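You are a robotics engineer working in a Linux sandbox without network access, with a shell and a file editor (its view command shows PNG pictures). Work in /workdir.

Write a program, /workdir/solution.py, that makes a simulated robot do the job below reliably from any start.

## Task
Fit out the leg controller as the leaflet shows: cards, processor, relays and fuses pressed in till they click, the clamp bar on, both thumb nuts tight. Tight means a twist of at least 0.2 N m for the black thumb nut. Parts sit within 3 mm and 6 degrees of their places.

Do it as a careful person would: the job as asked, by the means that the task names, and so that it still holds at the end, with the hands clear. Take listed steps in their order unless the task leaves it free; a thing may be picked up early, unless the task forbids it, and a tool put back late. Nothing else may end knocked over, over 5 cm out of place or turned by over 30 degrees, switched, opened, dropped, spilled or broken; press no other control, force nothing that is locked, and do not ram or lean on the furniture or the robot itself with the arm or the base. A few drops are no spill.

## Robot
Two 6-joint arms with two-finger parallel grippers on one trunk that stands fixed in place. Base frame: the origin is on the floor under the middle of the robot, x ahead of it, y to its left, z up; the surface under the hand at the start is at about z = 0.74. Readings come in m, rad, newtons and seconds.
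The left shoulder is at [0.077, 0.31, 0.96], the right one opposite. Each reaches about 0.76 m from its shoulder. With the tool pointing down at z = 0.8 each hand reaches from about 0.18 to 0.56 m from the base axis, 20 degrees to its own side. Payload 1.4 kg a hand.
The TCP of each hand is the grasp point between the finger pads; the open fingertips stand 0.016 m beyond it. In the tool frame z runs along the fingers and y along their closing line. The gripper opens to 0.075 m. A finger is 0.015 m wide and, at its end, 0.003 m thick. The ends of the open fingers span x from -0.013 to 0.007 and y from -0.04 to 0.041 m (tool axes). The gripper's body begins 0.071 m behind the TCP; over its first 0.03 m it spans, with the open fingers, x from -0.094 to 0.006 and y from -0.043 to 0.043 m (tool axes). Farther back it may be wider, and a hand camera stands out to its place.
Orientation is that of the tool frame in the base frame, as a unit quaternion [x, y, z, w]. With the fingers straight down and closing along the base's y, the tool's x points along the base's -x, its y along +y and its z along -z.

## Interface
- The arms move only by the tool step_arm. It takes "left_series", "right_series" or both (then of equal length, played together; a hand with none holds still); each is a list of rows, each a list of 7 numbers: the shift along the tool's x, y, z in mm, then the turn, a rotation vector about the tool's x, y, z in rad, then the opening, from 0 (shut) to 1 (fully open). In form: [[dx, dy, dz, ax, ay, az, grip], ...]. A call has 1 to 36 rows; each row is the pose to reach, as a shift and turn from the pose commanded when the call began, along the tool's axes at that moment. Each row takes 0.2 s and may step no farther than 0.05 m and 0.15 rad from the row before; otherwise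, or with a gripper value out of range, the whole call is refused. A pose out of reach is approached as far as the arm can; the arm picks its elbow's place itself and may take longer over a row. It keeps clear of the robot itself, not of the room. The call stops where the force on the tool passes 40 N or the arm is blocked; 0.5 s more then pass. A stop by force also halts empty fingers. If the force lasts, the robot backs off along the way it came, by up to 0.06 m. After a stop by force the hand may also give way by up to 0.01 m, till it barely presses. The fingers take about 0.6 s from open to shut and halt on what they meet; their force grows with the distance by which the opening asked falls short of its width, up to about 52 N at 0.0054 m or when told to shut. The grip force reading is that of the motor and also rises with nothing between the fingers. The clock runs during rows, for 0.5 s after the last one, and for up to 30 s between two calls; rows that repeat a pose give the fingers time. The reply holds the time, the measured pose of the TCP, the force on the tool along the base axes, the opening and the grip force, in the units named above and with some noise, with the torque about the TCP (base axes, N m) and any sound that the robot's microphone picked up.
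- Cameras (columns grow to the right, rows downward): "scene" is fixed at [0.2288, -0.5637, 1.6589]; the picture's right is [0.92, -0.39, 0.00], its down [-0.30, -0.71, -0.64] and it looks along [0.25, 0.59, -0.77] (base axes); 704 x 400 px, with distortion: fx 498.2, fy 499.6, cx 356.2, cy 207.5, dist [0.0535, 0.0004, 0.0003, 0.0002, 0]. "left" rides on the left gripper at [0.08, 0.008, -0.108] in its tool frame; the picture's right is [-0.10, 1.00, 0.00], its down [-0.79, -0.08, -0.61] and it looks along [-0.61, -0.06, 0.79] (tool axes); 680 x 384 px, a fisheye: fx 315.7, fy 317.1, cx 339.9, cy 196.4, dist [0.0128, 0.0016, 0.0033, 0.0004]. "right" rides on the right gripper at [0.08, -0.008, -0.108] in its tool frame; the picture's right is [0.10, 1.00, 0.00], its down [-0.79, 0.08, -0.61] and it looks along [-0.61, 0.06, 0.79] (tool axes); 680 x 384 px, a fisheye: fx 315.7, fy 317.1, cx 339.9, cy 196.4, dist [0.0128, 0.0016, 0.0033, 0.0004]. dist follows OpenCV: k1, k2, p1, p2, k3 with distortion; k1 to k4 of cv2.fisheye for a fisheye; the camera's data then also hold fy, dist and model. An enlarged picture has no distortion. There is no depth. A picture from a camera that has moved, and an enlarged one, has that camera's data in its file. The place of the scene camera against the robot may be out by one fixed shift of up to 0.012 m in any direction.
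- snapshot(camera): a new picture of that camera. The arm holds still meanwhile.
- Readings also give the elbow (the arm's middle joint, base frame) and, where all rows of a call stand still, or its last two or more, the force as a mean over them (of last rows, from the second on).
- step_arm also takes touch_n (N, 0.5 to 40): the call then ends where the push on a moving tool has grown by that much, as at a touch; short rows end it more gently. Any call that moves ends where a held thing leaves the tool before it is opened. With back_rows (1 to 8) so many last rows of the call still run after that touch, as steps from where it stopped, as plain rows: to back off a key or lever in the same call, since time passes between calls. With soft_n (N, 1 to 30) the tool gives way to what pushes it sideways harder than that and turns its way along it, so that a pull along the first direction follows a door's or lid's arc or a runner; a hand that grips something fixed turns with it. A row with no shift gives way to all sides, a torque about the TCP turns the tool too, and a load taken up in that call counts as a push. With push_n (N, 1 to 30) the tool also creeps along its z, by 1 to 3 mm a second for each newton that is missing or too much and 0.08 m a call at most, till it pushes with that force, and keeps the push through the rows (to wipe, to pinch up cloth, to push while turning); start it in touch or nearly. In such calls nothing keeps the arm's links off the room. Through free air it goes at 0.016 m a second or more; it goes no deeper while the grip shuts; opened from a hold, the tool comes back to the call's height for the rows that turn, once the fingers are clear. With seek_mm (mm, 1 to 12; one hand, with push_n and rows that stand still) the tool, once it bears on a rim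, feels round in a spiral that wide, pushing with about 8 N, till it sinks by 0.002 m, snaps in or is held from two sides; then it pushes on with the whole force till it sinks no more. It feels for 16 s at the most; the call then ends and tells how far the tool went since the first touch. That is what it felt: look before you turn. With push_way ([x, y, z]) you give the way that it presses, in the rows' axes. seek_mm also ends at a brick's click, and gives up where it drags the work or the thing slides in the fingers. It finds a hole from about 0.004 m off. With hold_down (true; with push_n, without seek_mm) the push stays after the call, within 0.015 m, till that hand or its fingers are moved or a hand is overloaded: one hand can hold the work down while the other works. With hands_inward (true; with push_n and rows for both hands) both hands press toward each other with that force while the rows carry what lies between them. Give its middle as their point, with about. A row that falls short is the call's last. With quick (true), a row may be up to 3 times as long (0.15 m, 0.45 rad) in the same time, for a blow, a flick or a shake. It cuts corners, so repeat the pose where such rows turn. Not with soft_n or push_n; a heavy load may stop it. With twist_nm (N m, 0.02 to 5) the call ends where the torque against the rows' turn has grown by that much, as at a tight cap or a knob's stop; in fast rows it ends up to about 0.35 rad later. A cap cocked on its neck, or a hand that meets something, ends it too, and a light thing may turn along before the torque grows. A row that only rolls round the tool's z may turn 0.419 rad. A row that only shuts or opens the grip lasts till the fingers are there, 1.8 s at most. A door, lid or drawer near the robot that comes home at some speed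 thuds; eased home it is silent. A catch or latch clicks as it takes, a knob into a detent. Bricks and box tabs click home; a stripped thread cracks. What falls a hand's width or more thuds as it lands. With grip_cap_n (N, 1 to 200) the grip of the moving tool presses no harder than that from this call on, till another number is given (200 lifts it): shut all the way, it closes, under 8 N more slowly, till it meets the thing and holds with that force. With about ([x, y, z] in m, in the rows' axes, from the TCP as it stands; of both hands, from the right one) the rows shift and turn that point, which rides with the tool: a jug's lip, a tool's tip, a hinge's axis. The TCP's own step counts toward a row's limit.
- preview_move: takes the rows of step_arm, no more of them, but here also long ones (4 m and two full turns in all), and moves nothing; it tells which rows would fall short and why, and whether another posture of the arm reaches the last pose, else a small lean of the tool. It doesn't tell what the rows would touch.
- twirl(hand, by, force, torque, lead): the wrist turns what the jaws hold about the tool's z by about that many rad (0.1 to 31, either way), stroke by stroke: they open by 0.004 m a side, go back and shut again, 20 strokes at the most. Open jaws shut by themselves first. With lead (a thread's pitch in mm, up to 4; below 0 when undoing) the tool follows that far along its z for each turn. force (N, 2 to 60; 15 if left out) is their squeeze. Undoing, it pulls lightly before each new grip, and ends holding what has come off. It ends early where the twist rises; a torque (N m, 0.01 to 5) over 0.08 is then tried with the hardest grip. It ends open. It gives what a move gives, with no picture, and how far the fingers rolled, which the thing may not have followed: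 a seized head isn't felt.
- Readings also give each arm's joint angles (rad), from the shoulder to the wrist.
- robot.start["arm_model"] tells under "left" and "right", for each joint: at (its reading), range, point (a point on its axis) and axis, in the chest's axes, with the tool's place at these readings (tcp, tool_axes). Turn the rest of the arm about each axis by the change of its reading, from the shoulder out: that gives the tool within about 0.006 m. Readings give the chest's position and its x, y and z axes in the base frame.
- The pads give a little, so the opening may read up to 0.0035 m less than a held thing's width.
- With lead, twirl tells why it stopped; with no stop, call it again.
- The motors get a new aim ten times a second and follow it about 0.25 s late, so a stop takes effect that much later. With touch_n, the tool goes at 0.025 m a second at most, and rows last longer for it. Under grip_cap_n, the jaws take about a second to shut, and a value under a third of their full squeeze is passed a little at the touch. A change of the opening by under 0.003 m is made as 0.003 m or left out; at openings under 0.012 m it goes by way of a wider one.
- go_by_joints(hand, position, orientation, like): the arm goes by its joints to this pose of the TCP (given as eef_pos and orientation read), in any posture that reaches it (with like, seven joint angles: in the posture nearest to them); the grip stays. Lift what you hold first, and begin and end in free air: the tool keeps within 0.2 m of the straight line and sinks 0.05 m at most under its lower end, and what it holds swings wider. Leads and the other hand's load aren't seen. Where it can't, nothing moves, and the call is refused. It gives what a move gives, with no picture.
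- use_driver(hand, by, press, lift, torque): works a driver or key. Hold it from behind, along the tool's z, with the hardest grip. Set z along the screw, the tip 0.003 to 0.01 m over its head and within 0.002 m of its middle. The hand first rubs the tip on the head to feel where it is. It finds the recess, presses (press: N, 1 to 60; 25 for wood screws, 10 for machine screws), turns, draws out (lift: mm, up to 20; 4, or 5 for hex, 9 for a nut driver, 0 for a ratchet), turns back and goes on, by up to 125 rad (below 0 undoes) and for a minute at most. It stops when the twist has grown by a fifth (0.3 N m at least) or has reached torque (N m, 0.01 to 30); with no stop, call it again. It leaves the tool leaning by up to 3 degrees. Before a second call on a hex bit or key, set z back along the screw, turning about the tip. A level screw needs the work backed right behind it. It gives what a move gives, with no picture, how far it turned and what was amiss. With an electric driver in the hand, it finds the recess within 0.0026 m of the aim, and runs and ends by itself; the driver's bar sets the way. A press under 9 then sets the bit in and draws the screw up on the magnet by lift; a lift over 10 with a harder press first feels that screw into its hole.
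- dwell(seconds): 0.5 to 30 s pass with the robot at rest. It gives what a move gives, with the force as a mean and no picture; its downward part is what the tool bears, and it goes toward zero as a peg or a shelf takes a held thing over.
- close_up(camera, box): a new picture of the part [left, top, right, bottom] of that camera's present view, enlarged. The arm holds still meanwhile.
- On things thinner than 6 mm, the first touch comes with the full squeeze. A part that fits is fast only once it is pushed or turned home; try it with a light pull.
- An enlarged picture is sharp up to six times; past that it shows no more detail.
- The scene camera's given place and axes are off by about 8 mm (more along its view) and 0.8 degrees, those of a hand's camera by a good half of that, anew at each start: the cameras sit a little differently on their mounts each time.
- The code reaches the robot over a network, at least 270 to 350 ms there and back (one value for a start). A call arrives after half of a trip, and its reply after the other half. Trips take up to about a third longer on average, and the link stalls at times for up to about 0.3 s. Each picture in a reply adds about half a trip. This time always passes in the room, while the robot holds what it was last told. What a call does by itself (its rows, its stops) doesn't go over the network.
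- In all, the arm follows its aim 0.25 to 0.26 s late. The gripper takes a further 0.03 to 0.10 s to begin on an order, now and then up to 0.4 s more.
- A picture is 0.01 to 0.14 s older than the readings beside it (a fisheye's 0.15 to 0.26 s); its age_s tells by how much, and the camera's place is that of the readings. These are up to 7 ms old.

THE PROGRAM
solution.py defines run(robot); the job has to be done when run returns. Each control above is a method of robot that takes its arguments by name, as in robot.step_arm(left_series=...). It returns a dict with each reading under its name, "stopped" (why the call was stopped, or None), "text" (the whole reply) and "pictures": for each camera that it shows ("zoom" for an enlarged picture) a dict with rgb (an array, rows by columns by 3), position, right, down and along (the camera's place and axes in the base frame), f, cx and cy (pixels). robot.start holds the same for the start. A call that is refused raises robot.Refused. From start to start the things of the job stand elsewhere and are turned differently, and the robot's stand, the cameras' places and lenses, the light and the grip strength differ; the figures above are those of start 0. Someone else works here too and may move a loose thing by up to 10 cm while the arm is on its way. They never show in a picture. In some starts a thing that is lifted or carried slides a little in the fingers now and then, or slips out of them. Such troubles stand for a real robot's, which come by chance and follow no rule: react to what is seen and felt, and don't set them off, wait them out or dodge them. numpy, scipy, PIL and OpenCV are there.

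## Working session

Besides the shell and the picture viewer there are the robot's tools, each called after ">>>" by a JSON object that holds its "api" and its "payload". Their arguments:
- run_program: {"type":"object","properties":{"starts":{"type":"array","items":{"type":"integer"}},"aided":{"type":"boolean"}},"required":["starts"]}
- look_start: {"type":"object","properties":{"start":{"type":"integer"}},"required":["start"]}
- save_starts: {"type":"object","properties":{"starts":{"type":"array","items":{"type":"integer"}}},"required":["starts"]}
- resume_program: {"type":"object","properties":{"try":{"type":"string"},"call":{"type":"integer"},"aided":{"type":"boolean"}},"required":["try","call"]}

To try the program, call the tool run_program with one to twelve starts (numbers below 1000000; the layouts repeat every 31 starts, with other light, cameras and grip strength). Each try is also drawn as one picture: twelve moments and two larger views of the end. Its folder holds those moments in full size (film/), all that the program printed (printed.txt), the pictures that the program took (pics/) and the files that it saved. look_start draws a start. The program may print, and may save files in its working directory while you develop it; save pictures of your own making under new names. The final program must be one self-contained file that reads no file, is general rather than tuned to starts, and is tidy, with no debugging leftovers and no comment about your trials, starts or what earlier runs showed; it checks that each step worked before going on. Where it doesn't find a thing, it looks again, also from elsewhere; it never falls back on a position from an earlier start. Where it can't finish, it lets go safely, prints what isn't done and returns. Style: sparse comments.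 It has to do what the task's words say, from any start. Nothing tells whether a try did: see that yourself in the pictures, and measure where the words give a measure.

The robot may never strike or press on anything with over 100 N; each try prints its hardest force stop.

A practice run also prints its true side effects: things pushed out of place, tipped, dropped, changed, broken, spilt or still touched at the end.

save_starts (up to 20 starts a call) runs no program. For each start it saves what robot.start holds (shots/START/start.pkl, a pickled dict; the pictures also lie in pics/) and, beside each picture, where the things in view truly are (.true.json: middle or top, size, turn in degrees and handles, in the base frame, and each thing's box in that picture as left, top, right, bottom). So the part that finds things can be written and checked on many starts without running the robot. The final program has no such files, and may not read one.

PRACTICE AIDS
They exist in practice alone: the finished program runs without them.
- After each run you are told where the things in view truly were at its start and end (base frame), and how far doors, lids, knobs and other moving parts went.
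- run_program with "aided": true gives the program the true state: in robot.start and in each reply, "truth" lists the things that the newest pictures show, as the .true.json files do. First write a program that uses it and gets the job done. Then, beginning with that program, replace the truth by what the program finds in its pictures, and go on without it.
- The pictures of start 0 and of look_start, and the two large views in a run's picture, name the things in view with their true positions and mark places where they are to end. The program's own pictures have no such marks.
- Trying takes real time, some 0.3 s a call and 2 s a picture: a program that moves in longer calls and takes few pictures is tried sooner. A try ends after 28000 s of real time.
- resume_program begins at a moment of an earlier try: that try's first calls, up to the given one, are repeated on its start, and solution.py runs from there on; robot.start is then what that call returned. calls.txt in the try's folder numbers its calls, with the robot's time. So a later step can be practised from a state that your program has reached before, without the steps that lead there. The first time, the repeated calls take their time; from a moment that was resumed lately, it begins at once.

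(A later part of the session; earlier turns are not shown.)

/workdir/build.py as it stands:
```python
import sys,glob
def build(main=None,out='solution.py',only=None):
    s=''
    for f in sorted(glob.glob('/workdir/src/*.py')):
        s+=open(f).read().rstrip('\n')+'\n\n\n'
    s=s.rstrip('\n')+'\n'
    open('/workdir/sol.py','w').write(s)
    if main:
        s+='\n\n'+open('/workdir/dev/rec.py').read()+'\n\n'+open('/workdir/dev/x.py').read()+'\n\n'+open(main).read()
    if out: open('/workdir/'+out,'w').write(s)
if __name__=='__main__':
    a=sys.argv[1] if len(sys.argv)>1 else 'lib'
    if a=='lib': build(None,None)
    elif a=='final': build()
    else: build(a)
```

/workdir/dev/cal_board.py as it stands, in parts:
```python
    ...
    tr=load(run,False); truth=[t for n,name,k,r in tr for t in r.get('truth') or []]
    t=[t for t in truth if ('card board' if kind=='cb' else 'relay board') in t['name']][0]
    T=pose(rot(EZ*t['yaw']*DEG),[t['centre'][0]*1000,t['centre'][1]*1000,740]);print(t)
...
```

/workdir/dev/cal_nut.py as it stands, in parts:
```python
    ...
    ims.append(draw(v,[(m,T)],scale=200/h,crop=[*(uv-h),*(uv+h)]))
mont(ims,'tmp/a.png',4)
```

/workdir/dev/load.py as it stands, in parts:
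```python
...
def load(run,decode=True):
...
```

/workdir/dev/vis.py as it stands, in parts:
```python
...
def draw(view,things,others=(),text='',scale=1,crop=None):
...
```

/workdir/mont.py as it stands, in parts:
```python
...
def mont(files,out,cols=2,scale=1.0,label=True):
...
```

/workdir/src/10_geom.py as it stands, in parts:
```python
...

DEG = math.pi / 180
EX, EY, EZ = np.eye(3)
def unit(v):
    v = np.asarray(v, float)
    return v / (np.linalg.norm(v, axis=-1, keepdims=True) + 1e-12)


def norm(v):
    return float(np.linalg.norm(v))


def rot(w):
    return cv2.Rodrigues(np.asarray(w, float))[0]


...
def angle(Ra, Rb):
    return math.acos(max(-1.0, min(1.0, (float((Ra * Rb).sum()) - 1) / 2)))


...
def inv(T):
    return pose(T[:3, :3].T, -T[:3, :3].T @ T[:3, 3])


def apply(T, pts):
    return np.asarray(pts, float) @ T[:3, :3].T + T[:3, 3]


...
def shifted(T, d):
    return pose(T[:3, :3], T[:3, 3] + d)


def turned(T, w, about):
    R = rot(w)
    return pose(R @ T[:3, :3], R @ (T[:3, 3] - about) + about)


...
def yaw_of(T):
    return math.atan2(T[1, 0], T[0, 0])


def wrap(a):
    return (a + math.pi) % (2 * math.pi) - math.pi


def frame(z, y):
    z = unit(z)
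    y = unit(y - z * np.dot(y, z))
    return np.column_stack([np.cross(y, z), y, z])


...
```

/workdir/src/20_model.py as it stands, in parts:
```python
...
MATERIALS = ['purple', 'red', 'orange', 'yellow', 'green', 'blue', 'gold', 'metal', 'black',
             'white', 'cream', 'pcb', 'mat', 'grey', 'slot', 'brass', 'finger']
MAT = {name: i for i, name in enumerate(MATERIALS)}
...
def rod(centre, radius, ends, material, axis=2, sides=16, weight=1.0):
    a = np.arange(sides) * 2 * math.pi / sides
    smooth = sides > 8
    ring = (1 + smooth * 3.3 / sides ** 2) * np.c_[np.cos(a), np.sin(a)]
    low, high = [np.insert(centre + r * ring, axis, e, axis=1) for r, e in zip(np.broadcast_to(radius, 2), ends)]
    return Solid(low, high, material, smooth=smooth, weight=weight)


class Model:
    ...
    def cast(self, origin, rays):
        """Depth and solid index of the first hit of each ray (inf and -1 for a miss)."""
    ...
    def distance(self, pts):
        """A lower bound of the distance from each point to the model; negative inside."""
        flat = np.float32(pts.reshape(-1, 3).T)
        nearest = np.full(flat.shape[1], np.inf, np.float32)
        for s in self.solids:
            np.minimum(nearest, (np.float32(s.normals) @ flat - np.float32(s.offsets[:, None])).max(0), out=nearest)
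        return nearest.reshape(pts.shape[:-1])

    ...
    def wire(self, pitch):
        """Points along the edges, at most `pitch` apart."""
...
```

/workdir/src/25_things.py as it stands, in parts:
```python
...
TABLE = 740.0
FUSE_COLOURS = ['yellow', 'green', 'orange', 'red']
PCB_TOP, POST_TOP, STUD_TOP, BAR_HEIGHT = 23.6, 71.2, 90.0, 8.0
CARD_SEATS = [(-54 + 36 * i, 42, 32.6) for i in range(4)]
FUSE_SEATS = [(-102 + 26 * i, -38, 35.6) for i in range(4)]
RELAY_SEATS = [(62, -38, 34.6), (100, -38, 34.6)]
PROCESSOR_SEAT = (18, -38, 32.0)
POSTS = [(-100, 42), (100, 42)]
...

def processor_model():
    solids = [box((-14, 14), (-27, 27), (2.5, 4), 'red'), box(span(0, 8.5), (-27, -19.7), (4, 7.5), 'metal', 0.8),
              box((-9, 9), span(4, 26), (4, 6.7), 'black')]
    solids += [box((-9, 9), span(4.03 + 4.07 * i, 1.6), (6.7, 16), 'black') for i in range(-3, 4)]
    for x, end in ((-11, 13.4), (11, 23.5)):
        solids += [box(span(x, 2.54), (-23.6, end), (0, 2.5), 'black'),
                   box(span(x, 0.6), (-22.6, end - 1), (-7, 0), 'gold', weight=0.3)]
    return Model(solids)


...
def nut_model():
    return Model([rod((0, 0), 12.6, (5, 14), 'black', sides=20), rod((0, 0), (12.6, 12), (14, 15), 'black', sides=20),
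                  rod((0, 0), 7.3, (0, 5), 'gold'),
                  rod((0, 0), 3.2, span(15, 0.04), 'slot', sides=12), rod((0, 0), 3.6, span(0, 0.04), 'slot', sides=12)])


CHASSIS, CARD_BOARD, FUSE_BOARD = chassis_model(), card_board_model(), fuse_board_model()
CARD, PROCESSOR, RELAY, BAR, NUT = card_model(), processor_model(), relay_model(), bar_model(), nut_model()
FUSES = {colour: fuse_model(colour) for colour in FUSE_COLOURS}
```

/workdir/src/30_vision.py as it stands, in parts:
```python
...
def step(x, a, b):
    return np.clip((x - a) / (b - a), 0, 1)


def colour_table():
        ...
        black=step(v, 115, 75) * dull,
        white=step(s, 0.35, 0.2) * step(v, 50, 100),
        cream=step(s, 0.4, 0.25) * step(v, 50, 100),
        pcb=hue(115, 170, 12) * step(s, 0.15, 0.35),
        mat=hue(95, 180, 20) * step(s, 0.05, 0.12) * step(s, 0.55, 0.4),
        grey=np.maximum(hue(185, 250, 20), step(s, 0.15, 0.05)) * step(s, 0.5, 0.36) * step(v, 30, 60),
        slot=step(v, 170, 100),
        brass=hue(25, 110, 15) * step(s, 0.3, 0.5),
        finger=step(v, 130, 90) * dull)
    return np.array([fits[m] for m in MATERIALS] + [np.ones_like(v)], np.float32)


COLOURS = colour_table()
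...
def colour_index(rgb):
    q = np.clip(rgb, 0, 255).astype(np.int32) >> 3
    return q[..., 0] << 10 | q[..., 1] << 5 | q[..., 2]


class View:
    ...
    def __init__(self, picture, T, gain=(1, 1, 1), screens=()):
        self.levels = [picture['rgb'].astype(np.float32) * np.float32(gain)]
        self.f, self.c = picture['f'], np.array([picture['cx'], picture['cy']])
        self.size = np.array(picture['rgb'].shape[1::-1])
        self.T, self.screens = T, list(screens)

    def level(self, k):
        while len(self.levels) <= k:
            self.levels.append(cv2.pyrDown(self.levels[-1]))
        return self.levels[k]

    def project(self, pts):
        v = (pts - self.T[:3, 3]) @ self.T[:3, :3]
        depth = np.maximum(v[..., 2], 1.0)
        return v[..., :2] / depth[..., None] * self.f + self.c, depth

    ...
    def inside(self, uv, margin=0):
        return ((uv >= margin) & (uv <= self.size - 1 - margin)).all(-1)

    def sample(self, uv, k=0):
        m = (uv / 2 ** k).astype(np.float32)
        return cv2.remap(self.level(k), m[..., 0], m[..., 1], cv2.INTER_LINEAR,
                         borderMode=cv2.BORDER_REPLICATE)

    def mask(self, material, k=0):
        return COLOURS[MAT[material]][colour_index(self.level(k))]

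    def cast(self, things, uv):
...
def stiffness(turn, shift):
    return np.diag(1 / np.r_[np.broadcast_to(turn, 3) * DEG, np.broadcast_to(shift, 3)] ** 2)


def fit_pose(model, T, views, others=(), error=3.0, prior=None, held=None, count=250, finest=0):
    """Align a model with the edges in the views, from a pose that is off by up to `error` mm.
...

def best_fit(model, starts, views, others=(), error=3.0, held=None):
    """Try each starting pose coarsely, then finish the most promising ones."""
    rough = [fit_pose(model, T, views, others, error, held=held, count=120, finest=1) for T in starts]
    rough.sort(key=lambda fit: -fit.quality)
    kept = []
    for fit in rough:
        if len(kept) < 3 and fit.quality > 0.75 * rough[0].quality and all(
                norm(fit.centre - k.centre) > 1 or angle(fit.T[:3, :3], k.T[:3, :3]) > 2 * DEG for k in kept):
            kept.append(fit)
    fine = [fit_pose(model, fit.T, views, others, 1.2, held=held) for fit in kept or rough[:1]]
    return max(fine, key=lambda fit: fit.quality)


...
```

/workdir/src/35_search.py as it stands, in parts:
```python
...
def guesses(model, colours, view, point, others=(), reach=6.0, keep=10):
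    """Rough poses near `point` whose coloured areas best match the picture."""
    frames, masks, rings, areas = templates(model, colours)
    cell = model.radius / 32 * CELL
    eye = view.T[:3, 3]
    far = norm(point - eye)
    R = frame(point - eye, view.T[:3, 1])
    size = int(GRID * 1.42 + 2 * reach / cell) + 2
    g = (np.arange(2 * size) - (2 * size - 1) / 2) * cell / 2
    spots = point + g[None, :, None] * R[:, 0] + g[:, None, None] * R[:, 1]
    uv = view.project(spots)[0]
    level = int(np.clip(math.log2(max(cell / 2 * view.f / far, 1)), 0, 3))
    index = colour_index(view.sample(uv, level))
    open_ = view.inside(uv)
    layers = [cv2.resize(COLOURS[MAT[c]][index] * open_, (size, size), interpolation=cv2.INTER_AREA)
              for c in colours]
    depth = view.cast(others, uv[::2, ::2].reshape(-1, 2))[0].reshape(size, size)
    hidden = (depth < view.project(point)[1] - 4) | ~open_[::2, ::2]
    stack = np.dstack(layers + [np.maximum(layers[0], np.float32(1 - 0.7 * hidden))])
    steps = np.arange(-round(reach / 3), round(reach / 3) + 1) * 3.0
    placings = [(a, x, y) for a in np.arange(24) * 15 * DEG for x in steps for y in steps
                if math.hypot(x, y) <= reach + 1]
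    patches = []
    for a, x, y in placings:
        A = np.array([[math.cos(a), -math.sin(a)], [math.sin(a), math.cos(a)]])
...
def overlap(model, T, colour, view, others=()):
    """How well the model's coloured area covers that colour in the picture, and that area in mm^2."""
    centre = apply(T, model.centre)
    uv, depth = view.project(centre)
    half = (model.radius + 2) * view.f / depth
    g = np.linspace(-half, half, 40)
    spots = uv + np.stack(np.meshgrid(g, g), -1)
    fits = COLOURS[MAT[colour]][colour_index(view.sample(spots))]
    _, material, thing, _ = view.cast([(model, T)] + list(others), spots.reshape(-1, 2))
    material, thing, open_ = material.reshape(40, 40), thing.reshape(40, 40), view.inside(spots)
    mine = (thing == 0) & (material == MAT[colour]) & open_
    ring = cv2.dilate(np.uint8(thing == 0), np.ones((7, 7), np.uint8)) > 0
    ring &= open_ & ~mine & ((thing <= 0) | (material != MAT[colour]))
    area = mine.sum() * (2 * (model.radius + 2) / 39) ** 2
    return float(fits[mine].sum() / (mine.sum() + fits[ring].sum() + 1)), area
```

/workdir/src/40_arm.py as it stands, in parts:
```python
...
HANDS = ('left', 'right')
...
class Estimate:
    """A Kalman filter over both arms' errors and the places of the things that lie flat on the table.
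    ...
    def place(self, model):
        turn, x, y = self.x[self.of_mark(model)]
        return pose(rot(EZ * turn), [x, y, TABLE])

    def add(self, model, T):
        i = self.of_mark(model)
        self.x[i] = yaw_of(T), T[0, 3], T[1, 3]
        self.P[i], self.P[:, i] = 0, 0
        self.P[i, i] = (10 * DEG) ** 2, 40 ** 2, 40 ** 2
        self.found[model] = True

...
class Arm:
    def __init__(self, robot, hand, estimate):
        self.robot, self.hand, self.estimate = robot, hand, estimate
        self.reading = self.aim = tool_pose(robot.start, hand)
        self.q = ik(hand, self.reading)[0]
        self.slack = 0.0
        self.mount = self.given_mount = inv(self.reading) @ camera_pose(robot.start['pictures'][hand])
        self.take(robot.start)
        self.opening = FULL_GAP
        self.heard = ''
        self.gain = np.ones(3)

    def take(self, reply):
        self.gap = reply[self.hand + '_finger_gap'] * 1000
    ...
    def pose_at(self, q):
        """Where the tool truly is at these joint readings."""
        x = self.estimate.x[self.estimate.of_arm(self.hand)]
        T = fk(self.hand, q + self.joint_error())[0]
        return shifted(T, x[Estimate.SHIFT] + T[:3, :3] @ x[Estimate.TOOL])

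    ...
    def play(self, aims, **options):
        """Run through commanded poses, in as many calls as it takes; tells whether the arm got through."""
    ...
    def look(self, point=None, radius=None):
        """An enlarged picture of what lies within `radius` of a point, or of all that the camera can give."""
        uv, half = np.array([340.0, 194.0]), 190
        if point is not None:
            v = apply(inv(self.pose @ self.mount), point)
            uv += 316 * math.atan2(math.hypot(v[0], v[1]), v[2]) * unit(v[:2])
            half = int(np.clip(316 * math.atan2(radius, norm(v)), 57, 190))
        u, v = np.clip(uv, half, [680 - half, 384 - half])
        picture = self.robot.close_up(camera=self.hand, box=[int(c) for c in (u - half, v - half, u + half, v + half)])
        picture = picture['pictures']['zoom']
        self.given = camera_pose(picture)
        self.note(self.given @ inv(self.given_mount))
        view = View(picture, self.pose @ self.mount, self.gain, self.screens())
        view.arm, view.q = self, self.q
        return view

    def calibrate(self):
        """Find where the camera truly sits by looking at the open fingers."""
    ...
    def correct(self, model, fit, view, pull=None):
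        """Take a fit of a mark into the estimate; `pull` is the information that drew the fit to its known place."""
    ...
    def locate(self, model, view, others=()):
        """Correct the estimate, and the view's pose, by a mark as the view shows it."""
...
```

```bash
cd /workdir; export OMP_NUM_THREADS=1 OPENBLAS_NUM_THREADS=1; cat > src/27_kinds.py <<'E'
class Kind:
    """A sort of part: its looks, its seats on the chassis, and the pairs of faces that it can be held by.

    A pair of faces is (axis, the box between them as three ranges, what it costs to use it).
    `travel` is how far the part sinks from where it first touches its seat.
    """

    def __init__(self, name, model, colours, seats, travel, faces, turns=1, flips=False):
        self.name, self.model, self.colours, self.travel, self.faces = name, model, colours, travel, faces
        self.seats = [pose(None, seat) for seat in seats]
        self.symmetries = np.array([pose(rot(EZ * 2 * math.pi * k / turns)) for k in range(turns)])
        if flips:
            over = turned(np.eye(4), EX * math.pi, model.centre)
            self.symmetries = np.vstack([self.symmetries, self.symmetries @ over])
        self.round = turns > 4

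    def nearest(self, T, like):
        """Of the poses that look the same as T, the one that is turned most like another."""
        if self.round:
            return pose(frame(T[:3, 2], like[:3, 1]), T[:3, 3])
        return min(T @ self.symmetries, key=lambda S: angle(S[:3, :3], like[:3, :3]))


CARDS = Kind('motor card', CARD, ['purple', 'gold'], CARD_SEATS, 7.55,
             [(0, [(-1.2, 9), (-15, 15), (13, 36)], 0), (1, [(-0.8, 0.8), (-22, 22), (0, 38)], 0.3),
              (2, [(-0.8, 0.8), (-2, 19), (-7.5, 38)], 4)])
PROCESSORS = Kind('processor', PROCESSOR, ['red', 'black'], [PROCESSOR_SEAT], 7.0,
                  [(0, [(-9, 9), (-9, 17), (4, 16)], 0), (1, [(-9, 9), (-9, 17), (4, 16)], 0),
                   (0, [(-14, 14), (-27, 27), (2.5, 4)], 0.4), (1, [(-14, 14), (-27, 27), (2.5, 4)], 0.8)])
RELAYS = Kind('relay', RELAY, ['blue'], RELAY_SEATS, 10.0,
              [(0, [(-11, 11), (-14, 14), (0, 25)], 0), (1, [(-11, 11), (-14, 14), (0, 25)], 0),
               (2, [(-6.5, 6.5), (-11, 11), (-10, 25)], 4)], turns=2)
FUSE_KINDS = [Kind(colour + ' fuse', FUSES[colour], [colour], [seat], 10.8,
                   [(0, [(-4.3, 4.3), (-14.4, 14.4), (0, 21)], 0), (1, [(-4.2, 4.2), (-14.4, 14.4), (0, 21)], 0),
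                    (2, [(-0.4, 0.4), (-12, 12), (-10.8, 21)], 4)], turns=2)
              for colour, seat in zip(FUSE_COLOURS, FUSE_SEATS)][::-1]
BARS = Kind('clamp bar', BAR, ['orange'], [(0, 42, POST_TOP)], STUD_TOP - POST_TOP,
            [(1, [(-90, 90), (-10, 10), (0, 8)], 0), (2, [(-90, 90), (-10, 10), (0, 8)], 1)], turns=2, flips=True)
NUTS = Kind('thumb nut', NUT, ['dark', 'gold'], [(*post, POST_TOP + BAR_HEIGHT) for post in POSTS],
            STUD_TOP - POST_TOP - BAR_HEIGHT,
            [(1, [(-0.5, 0.5), (-12.7, 12.7), (5, 15)], 0), (2, [(-6, 6), (-6, 6), (0, 15)], 1)], turns=24)
KINDS = [CARDS, PROCESSORS, RELAYS, *FUSE_KINDS, BARS, NUTS]
E
python3 - <<'E'
s=open('/workdir/src/20_model.py').read()
s=s.replace("'slot', 'brass', 'finger']","'slot', 'brass', 'finger', 'dark']")
open('/workdir/src/20_model.py','w').write(s)
s=open('/workdir/src/25_things.py').read()
s=s.replace("""[rod((0, 0), 12.6, (5, 14), 'black', sides=20), rod((0, 0), (12.6, 12), (14, 15), 'black', sides=20),""","""[rod((0, 0), 12.6, (5, 14), 'dark', sides=20), rod((0, 0), (12.6, 12), (14, 15), 'dark', sides=20),""")
open('/workdir/src/25_things.py','w').write(s)
s=open('/workdir/src/30_vision.py').read()
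s=s.replace("""        finger=step(v, 130, 90) * dull)""","""        finger=step(v, 130, 90) * dull,
        dark=step(v, 120, 80) * dull)""")
s=s.replace("""        self.levels = [picture['rgb'].astype(np.float32) * np.float32(gain)]
""","""        self.rgb = picture['rgb']
        self.balance(gain)
""")
s=s.replace("""    def level(self, k):""","""    def balance(self, gain):
        self.gain, self.levels, self.masks = np.float32(gain), [self.rgb], {}

    def level(self, k):""")
s=s.replace("""                         borderMode=cv2.BORDER_REPLICATE)

    def mask(self, material, k=0):
        return COLOURS[MAT[material]][colour_index(self.level(k))]
""","""                         borderMode=cv2.BORDER_REPLICATE) * self.gain

    def mask(self, material, uv, k=0):
        \"\"\"How well the picture suits a material at these places; dark also means darker than the surroundings.\"\"\"
        rgb = self.sample(uv, k)
        fits = COLOURS[MAT[material]][colour_index(rgb)]
        if material == 'dark':
            if material not in self.masks:
                width = int(32 * self.f / 8 / max(self.T[2, 3] - TABLE, 130)) | 1
                disc = cv2.getStructuringElement(cv2.MORPH_ELLIPSE, (width + 2, width + 2))
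                self.masks[material] = cv2.morphologyEx(self.level(3).max(2), cv2.MORPH_CLOSE, disc, borderValue=255)
            m = np.float32(uv / 8)
            around_it = cv2.remap(self.masks[material], m[..., 0], m[..., 1], cv2.INTER_LINEAR,
                                  borderMode=cv2.BORDER_REPLICATE)
            fits = fits * step((rgb / self.gain).max(-1) / (around_it + 1.0), 0.78, 0.6)
        return fits

    def level_for(self, point, size):
        return int(np.clip(math.log2(max(size * self.f / norm(point - self.T[:3, 3]), 1)), 0, 3))
""")
open('/workdir/src/30_vision.py','w').write(s)
s=open('/workdir/src/35_search.py').read()
s=s.replace("""    level = int(np.clip(math.log2(max(cell / 2 * view.f / far, 1)), 0, 3))
    index = colour_index(view.sample(uv, level))
    open_ = view.inside(uv)
    layers = [cv2.resize(COLOURS[MAT[c]][index] * open_, (size, size), interpolation=cv2.INTER_AREA)
              for c in colours]
""","""    level = view.level_for(point, cell / 2)
    open_ = view.inside(uv)
    layers = [cv2.resize(view.mask(c, uv, level) * open_, (size, size), interpolation=cv2.INTER_AREA) for c in colours]
""").replace("    far = norm(point - eye)\n","").replace("fits = COLOURS[MAT[colour]][colour_index(view.sample(spots))]","fits = view.mask(colour, spots)")
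s+='''

class Ground:
    """A view laid out on a level plane."""

    def __init__(self, view, low, high, height, pitch):
        self.view, self.low, self.height, self.pitch = view, np.array(low, float), height, pitch
        axes = [np.arange(a, b, pitch) for a, b in zip(low, high)]
        spots = np.stack(np.meshgrid(*axes, [height], indexing='ij'), -1)[:, :, 0]
        self.uv, depth = view.project(spots)
        self.level = view.level_for(np.append(view.T[:2, 3], TABLE), pitch)
        self.open = np.float32(view.inside(self.uv) & (depth < 650))
        for model, T in view.screens:
            self.open *= 1 - self.cover(model, view.T @ T, 3)

    def point(self, index):
        return np.append(self.low + self.pitch * np.array(index), self.height)

    def cover(self, model, T, margin, materials=None):
        """Where the model's solids, or those of certain materials, stand before the plane."""
        eye, out = self.view.T[:3, 3], np.zeros(self.open.shape, np.uint8)
        for solid in model.solids:
            if materials is None or MATERIALS[solid.material] in materials:
                rays = apply(T, solid.verts) - eye
                rays[:, 2] = np.minimum(rays[:, 2], -0.1 * np.linalg.norm(rays, axis=1))
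                at = (eye + rays * (self.height - eye[2]) / rays[:, 2:])[:, :2] - self.low
                cv2.fillConvexPoly(out, cv2.convexHull(np.int32(at[:, ::-1] / self.pitch * 8)), 1, shift=3)
        return cv2.dilate(out, np.ones((3, 3), np.uint8), iterations=max(1, round(margin / self.pitch)))

    def mask(self, colour):
        return self.view.mask(colour, self.uv, self.level) * self.open


def flat_guesses(model, colour, grounds, base, keep):
    """Rough poses of a large thing that lies flat at the height `base`, by where its colour shows."""
    pitch = grounds[0].pitch
    evidence = np.float32(sum(g.mask(colour) - 0.35 * g.open for g in grounds) / (sum(g.open for g in grounds) + 0.1))
    half = int(model.radius / pitch) + 5
    g = np.arange(-half, half + 1) * pitch
    spots = np.stack(np.meshgrid(g, g, [0.0], indexing='ij'), -1).reshape(-1, 3)
    solid = model.cast(EZ * 5000, (spots - EZ * 5000) / 5000)[1].reshape(len(g), -1)
    own = (solid >= 0) & (model.material[solid] == MAT[colour])
    shape = np.float32(2 * own - cv2.dilate(np.uint8(solid >= 0), np.ones((7, 7), np.uint8)))
    found = []
    for a in range(0, 360, 6):
        turn = cv2.getRotationMatrix2D((half, half), a, 1)
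        score = cv2.filter2D(evidence, -1, cv2.warpAffine(shape, turn, shape.shape), borderType=cv2.BORDER_CONSTANT)
        at = np.unravel_index(score.argmax(), score.shape)
        found.append((score[at] / own.sum(), pose(rot(EZ * a * DEG), np.append(grounds[0].point(at)[:2], base))))
    out = []
    for score, T in sorted(found, key=lambda f: -f[0]):
        if score > 0.12 and all(angle(T[:3, :3], S[:3, :3]) > 20 * DEG for S in out):
            out.append(T)
    return out[:keep]
'''
open('/workdir/src/35_search.py','w').write(s)
E
cat > src/50_world.py <<'E'
# ---------------------------------------------------------------- what lies where

BENCH = (290, -660), (810, 680)
MARK_COLOURS = {CHASSIS: ('pcb', PCB_TOP), CARD_BOARD: ('mat', 11), FUSE_BOARD: ('mat', 11)}
LOOKALIKES = {'green': ('pcb', 'green'), 'red': ('red', 'orange'), 'orange': ('orange', 'red', 'brass'),
              'yellow': ('yellow', 'brass'), 'dark': MATERIALS}
WHITE = 200.0


class Part:
    def __init__(self, kind, T, score):
        self.kind, self.model, self.T, self.score = kind, kind.model, T, score
        self.arm = self.held = self.seat = None
        self.failures = 0

    @property
    def pose(self):
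        if self.arm:
            return self.arm.pose @ self.held
        return self.T

    @property
    def centre(self):
        return apply(self.pose, self.model.centre)


class World:
    def __init__(self):
        self.estimate = Estimate()
        self.parts = []

    @property
    def chassis(self):
        return self.estimate.place(CHASSIS)

    def loose(self, kind=None):
        return [p for p in self.parts if p.arm is None and p.seat is None and kind in (None, p.kind)]

    def missing(self, kind):
        return len(kind.seats) - sum(p.kind is kind for p in self.parts)

    def marks(self):
        return [(model, self.estimate.place(model)) for model in self.estimate.found]

    def things(self, without=(), near=None, reach=70):
        """(model, pose) of all things but those named, or of those near a point."""
        out = [(model, T) for model, T in self.marks() if model not in without]
        out += [(p.model, p.pose if p.seat is None else self.chassis @ p.seat) for p in self.parts if p not in without]
        return [(m, T) for m, T in out if near is None or norm(apply(T, m.centre) - near) < m.radius + reach]

    def find_mark(self, model, view):
        """Search one view for the chassis or a board that is not known yet."""
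        colour, height = MARK_COLOURS[model]
        ground = Ground(view, *BENCH, TABLE + height, 4.0)
        for other, T in self.marks():
            ground.open *= 1 - ground.cover(other, T, 8)
        if ground.mask(colour).sum() * 16 < 9000:
            return False
        starts = flat_guesses(model, colour, [ground], TABLE, 4)
        if not starts:
            return False
        held = stiffness(4, 20) if model is CHASSIS else stiffness([0.5, 0.5, 4], [12, 12, 2])
        starts = [shifted(T, d) for T in starts for d in ([0, 0, 0], [9, 0, 0], [-9, 0, 0], [0, 9, 0], [0, -9, 0])]
        fit = best_fit(model, starts, [view], error=12, held=held, count=400)
        if fit.quality < 0.45 or fit.seen < 120 or overlap(model, fit.T, colour, view)[0] < 0.55:
            return False
        if model is not CHASSIS:
            twin = FUSE_BOARD if model is CARD_BOARD else CARD_BOARD
            if fit_pose(twin, fit.T, [view], error=2, held=held, count=400).quality > fit.quality - 0.08:
                return False
        self.estimate.add(model, fit.T)
        view.arm.correct(model, fit, view)
        view.arm.settled = True
        return True

    def take_bearings(self, view):
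        """Correct the estimate by the marks in a new view."""
        arm = view.arm
        if not arm.settled:
            if CHASSIS in self.estimate.found:
                self.recover(CHASSIS, view)
            else:
                self.find_mark(CHASSIS, view)
            if not arm.settled:
                return
            self.white_balance(view)
        for model, T in self.marks():
            if view.inside(view.project(apply(T, model.wire(12.0)))[0]).mean() > 0.15:
                arm.locate(model, view, self.things([model], apply(T, model.centre), 140))

    def recover(self, model, view):
        """Find a known mark again where the arm's or the mark's place is far out."""
        colour, height = MARK_COLOURS[model]
        known = self.estimate.place(model)
        ground = Ground(view, known[:2, 3] - 260, known[:2, 3] + 260, TABLE + height, 4.0)
        starts = [T for T in flat_guesses(model, colour, [ground], TABLE, 4) if angle(T[:3, :3], known[:3, :3]) < 1]
        starts = [shifted(T, d) for T in starts + [known]
                  for d in ([0, 0, 0], [9, 0, 0], [-9, 0, 0], [0, 9, 0], [0, -9, 0])]
        fit = best_fit(model, starts, [view], self.things([model]), error=12, held=stiffness(4, 20), count=400)
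        if fit.quality < 0.45 or fit.seen < 100:
            return False
        view.arm.correct(model, fit, view)
        view.arm.settled = True
        return True

    def white_balance(self, view):
        spots = np.array([(x + a, y + b, z) for x, y, z in CARD_SEATS for a in (-4, 4) for b in range(-20, 21, 4)])
        uv = view.project(apply(self.chassis, spots))[0]
        uv = uv[view.inside(uv, 2) & (view.cast(self.marks(), uv)[1] == MAT['white'])]
        if len(uv) > 15:
            view.arm.white = np.median(view.sample(uv[None])[0], axis=0) / view.gain
            view.arm.gain = np.clip(WHITE / view.arm.white, 0.75, 1.8)
            view.balance(view.arm.gain)

    def score(self, kind, fit, views, others):
        """How well a fitted pose agrees with the pictures' edges and colours, and with resting on something."""
        shares, areas = np.array([overlap(kind.model, fit.T, kind.colours[0], v, others) for v in views]).T
        if areas.max() < 60:
            return 0.0
        return fit.quality * float(shares @ areas / areas.sum())

    def rests(self, kind, T, others):
        pts = kind.model.wire(3.0)
        world = apply(T, pts)
        gaps = np.min([world[:, 2] - TABLE] + [m.distance(apply(inv(S), world)) for m, S in others], axis=0)
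        sunk = -min(gaps[pts[:, 2] >= 0].min(), (world[:, 2] - TABLE).min())
        return float(step(sunk, 9, 2.5) * step(gaps.min(), 12, 3)) * 0.7 + 0.3

    def best_views(self, point, views, others, count=3):
        """Up to `count` views that show a point large, unhidden and from different sides."""
        rated = []
        ring = np.array([[0, 0, 8], [12, 0, 6], [-12, 0, 6], [0, 12, 6], [0, -12, 6]])
        for view in views:
            uv, depth = view.project(point + ring)
            shown = view.inside(uv, 3) & (view.cast(others, uv)[0] > depth - 15)
            if shown.mean() > 0.5:
                rated.append((shown.mean() ** 2 * view.f / depth[0], unit(view.T[:3, 3] - point), view))
        out = []
        while rated and len(out) < count:
            _, way, view = rated.pop(int(np.argmax([r[0] for r in rated])))
            out.append(view)
            rated = [(worth * (0.5 + 0.5 * step(norm(w - way), 0.05, 0.4)), w, v) for worth, w, v in rated]
        return out

    def recognise(self, kind, point, views, others, starts=()):
        """The pose of a part of that kind near the point, with its score."""
        starts = list(starts)
        for view in views[:2]:
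            starts += guesses(kind.model, kind.colours, view, point, others, reach=kind.model.radius / 3, keep=7)
        fits = []
        for T in starts:
            fit = fit_pose(kind.model, T, views, others, 5, held=stiffness(15, 6), count=90, finest=1)
            fits.append((self.score(kind, fit, views, others) * self.rests(kind, fit.T, others), fit.T))
        fits.sort(key=lambda f: -f[0])
        kept = []
        for _, T in fits:
            if len(kept) < 4 and all(angle(kind.nearest(T, S)[:3, :3], S[:3, :3]) > 6 * DEG or
                                     norm(apply(T, kind.model.centre) - apply(S, kind.model.centre)) > 2 for S in kept):
                kept.append(T)
        fits = [fit_pose(kind.model, T, views, others, 2, held=stiffness(10, 4), count=160) for T in kept]
        scores = [self.score(kind, fit, views, others) * self.rests(kind, fit.T, others) for fit in fits]
        return fits[int(np.argmax(scores))].T, max(scores)

    def unexplained(self, ground, colour):
        covered = np.zeros(ground.open.shape, np.uint8)
        for model, T in self.things():
            if model is CHASSIS or model not in MARK_COLOURS:
                covered |= ground.cover(model, T, 2, LOOKALIKES.get(colour, ()) if model is CHASSIS else None)
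        return ground.open * (1 - covered)

    def lift(self, point, colour, views):
        """Slide a point along the best view's ray to where the other views have that colour, too."""
        eye = views[0].T[:3, 3]
        floor = TABLE + (PCB_TOP if np.all(np.abs(apply(inv(self.chassis), point)[:2]) < [120, 75]) else 0)
        heights = floor + np.arange(4, 42, 2.0)
        along = eye + (point - eye) * ((heights - eye[2]) / (point[2] - eye[2]))[:, None]
        cloud = along[:, None] + np.array(list(itertools.product((-9, -3, 3, 9), (-9, -3, 3, 9), (0,))))
        agree = sum(v.mask(colour, v.project(cloud)[0], v.level_for(point, 3)).mean(1) for v in views)
        weight = np.exp(12 * (agree - agree.max()) - 0.5 * ((heights - floor - 18) / 12) ** 2)
        return weight @ along / weight.sum()

    def find_bar(self, views, grounds):
        for start in flat_guesses(BAR, 'orange', grounds, TABLE + 15, 1):
            centre = apply(start, BAR.centre)
            others = self.things(near=centre, reach=130)
            shown = [self.best_views(apply(start, [x, 0, 8]), views, others, 2) for x in (-90, 0, 90)]
            shown = list(dict.fromkeys(v for some in shown for v in some))
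            starts = [shifted(start, start[:3, :3] @ [x, 0, z]) for x in (-12, 0, 12) for z in (-12, 4)]
            fit = best_fit(BAR, starts, shown, others, error=9, held=stiffness([3, 3, 5], 12))
            score = self.score(BARS, fit, shown, others) if shown else 0
            if score > 0.25:
                self.parts.append(Part(BARS, fit.T, score))

    def find_parts(self, views, low, high, kinds=KINDS):
        """Add the parts that show in the views, between two corners, and are not known yet."""
        grounds = [Ground(view, low, high, TABLE + 18, 2.0) for view in views]
        if BARS in kinds and self.missing(BARS):
            self.find_bar(views, grounds)
        kinds = [k for k in kinds if k is not BARS]
        for colour in dict.fromkeys(k.colours[0] for k in kinds):
            masks, spent = None, np.ones(grounds[0].open.shape, np.float32)
            for _ in range(9):
                wanted = [k for k in kinds if k.colours[0] == colour and self.missing(k)]
                if not wanted:
                    break
                masks = masks or [g.mask(colour) for g in grounds]
                opens = [self.unexplained(g, colour) for g in grounds]
                evidence = cv2.GaussianBlur(sum(m * o for m, o in zip(masks, opens)), (0, 0), 3)
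                evidence *= spent / (cv2.GaussianBlur(sum(g.open for g in grounds), (0, 0), 3) + 0.3)
                at = np.unravel_index(evidence.argmax(), evidence.shape)
                if evidence[at] < 0.12:
                    break
                point = grounds[0].point(at)
                others = self.things(near=point)
                shown = self.best_views(point, views, others)
                cv2.circle(spent, (int(at[1]), int(at[0])), 7, 0, -1)
                if shown:
                    point = self.lift(point, colour, shown)
                    found = [Part(k, *self.recognise(k, point, shown, others)) for k in wanted]
                    part = max(found, key=lambda p: p.score)
                    DEBUG and print('   cand', colour, point.round(), round(float(evidence[at]), 2), len(shown), [round(p.score, 2) for p in found])
                    if part.score > 0.25:
                        self.parts.append(part)
E
python3 - <<'E'
s=open('/workdir/src/30_vision.py').read()
s=s.replace('''def best_fit(model, starts, views, others=(), error=3.0, held=None):''','''def best_fit(model, starts, views, others=(), error=3.0, held=None, count=250):''').replace("held=held, count=120, finest=1)","held=held, count=count // 2, finest=1)").replace("fit_pose(model, fit.T, views, others, 1.2, held=held) for","fit_pose(model, fit.T, views, others, 1 + error / 8, held=held, count=count) for")
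open('/workdir/src/30_vision.py','w').write(s)
s=open('/workdir/src/40_arm.py').read()
s=s.replace("        self.gain = np.ones(3)\n","        self.gain = np.ones(3)\n        self.settled = False\n")
open('/workdir/src/40_arm.py','w').write(s)
s=open('/workdir/src/10_geom.py').read()
s=s.replace("DEG = math.pi / 180","DEBUG = False\nDEG = math.pi / 180")
open('/workdir/src/10_geom.py','w').write(s)
E
cat > dev/off.py <<'E'
from dev.vis import *
import time,glob
class Fake:
    def __init__(s,run):
        s.L=[e for e in load(run,False) if e[1]!='note']; s.start=s.L[0][3]; s.i=1
    def nextpic(s):
        j=s.i
        while j<len(s.L) and s.L[j][1]!='close_up': j+=1
        return j
    def step_arm(s,**k):
        return s.L[s.nextpic()-1][3]
    def close_up(s,**k):
        j=s.nextpic(); s.i=j+1; r=s.L[j][3]; rgb(r['pictures']['zoom']); return r
def truth_of(run):
    T={}
    for n,name,k,r in load(run,False):
        for t in r.get('truth') or []: T[(t['name'],tuple(np.round(np.array(t['centre'])*100)))]=t
    return list(T.values())
def survey(run):
    R=Fake(run); W=World(); views=[]; arms={h:Arm(R,h,W.estimate) for h in HANDS}
    for h in HANDS:
        a=arms[h]; a.calibrate()
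        for k in range(7):
            a.play([a.aim]); v=a.look(); W.take_bearings(v); views.append(v)
            if a.settled:
                for m in (CARD_BOARD,FUSE_BOARD):
                    if m not in W.estimate.found: W.find_mark(m,v)
    for v in views: v.T=v.arm.pose_at(v.q)@v.arm.mount
    return W,views,arms
KEY={'motor card':'purple motor card','processor':'processor','relay':'power relay','clamp bar':'clamp bar','thumb nut':'thumb nut'}
def compare(W,truth,verbose=True):
    out=[];bad=0
    for k in KINDS:
        key=KEY.get(k.name,k.name.replace(' ',' blade '))
        ts=[t for t in truth if key in t['name']]; ps=[p for p in W.parts if p.kind is k]
        for t in ts:
            c=np.array(t['centre'])*1000
            p=min(ps,key=lambda p:norm(p.centre-c),default=None)
            if p is None or norm(p.centre-c)>15: out.append(f'MISS({k.name}@{c.round()})'); bad+=1; continue
            ps.remove(p); tl=math.acos(np.clip(p.T[2,2],-1,1))/DEG
            if k is BARS: tl=min(tl,180-tl)
            dy=wrap(yaw_of(p.T)-t['yaw']*DEG)/DEG
            if len(k.symmetries)>1: dy=(dy+90)%180-90
            if k.round or t['tilt']>45: dy=0
            e=norm(p.centre-c); w=abs(tl-t['tilt'])>10 or abs(dy)>10; bad+=w
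            out.append(f'{k.name[:3]}:{p.score:.2f}/{e:.0f}'+(f'WRONG({tl:.0f} vs {t["tilt"]},{dy:.0f})' if w else ''))
        for p in ps: out.append(f'FALSE({k.name}@{p.centre.round()} {p.score:.2f})'); bad+=1
    return ' '.join(out),bad
if __name__=='__main__':
    runs=[r.split('/')[-1] for a in sys.argv[2:] for r in sorted(glob.glob(f'runs/{a}*'))]
    sol.DEBUG=sys.argv[1]=='v'
    for run in runs:
        t=time.time(); W,views,arms=survey(run); t1=time.time(); truth=truth_of(run)
        s=run+' '
        for m,key in ((CHASSIS,'chassis'),(CARD_BOARD,'card board'),(FUSE_BOARD,'relay board')):
            tt=[x for x in truth if key in x['name']]
            if m not in W.estimate.found: s+=f'NO {key} '
            elif tt:
                T=W.estimate.place(m); s+=f"{(T[:2,3]-np.array(tt[0]['centre'][:2])*1000).round()}/{wrap(yaw_of(T)-tt[0]['yaw']*DEG)/DEG:.1f} "
        print(s,[getattr(a,'white',None) for a in arms.values()],round(t1-t,1))
        if sys.argv[1]!='m':
            W.find_parts(views,*BENCH); print('  ',compare(W,truth)[0],round(time.time()-t1,1))
            if sys.argv[1]=='v': mont([draw(v,W.things()) for v in views if v is not views[5] and v is not views[12]],'tmp/a.png',4,.75)
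E
python3 build.py; python3 -m dev.off m 017 018
```

```text
017_start0 [-2.  2.]/-0.5 [-1.  3.]/-0.1 [-2.  3.]/-0.4  [array([191., 194., 195.], dtype=float32), array([205., 196., 187.], dtype=float32)] 1.6
017_start14 [-7. -0.]/0.5 [-7.  1.]/-0.1 [-6.  0.]/0.2  [array([192. , 201. , 207.5], dtype=float32), array([198. , 197.5, 195. ], dtype=float32)] 1.6
018_start34 [-3.  0.]/-0.1 [-2.  0.]/0.5 [-2.  0.]/0.1  [array([187., 183., 179.], dtype=float32), array([235. , 233. , 229.5], dtype=float32)] 2.0
018_start37 [-9. -2.]/0.2 [-8. -2.]/-0.3 [-10.  -3.]/0.0  [array([216., 212., 202.], dtype=float32), array([242., 235., 226.], dtype=float32)] 1.7
018_start39 [-2.  3.]/0.5 [-3.  3.]/0.3 [1. 4.]/0.4  [array([197., 202., 205.], dtype=float32), array([186., 186., 190.], dtype=float32)] 2.1
018_start43 [-1. -2.]/-0.2 [-1. -2.]/0.0 [-1. -2.]/0.0  [array([254., 254., 240.], dtype=float32), array([233.5, 230. , 226. ], dtype=float32)] 1.7
018_start46 [ 1. -7.]/0.2 [ 4. -6.]/-0.7 [ 0. -6.]/-0.3  [array([188. , 185.5, 168. ], dtype=float32), array([229., 214., 201.], dtype=float32)] 2.3
018_start48 [-3. -3.]/-0.5 [-3. -2.]/-0.1 [-4. -3.]/0.2  [array([182., 188., 187.], dtype=float32), array([235. , 235. , 227.5], dtype=float32)] 1.8
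018_start50 [ 5. -2.]/-0.6 [ 9. -3.]/-0.6 [ 1. -4.]/-0.7  [array([217. , 210.5, 200.5], dtype=float32), array([166., 168., 167.], dtype=float32)] 1.3
018_start52 [-3.  1.]/0.5 [-4.  2.]/-0.2 [-3.  0.]/0.6  [array([199.5, 189.5, 177.5], dtype=float32), array([221., 214., 200.], dtype=float32)] 2.0
018_start58 [-3.  2.]/0.0 [-4.  2.]/0.6 [-2.  1.]/0.2  [array([202.5, 197.5, 193. ], dtype=float32), array([253., 246., 237.], dtype=float32)] 1.8
018_start60 [4. 2.]/0.5 [3. 3.]/0.2 [5. 3.]/0.2  [array([209., 204., 195.], dtype=float32), array([186., 185., 181.], dtype=float32)] 1.7
```

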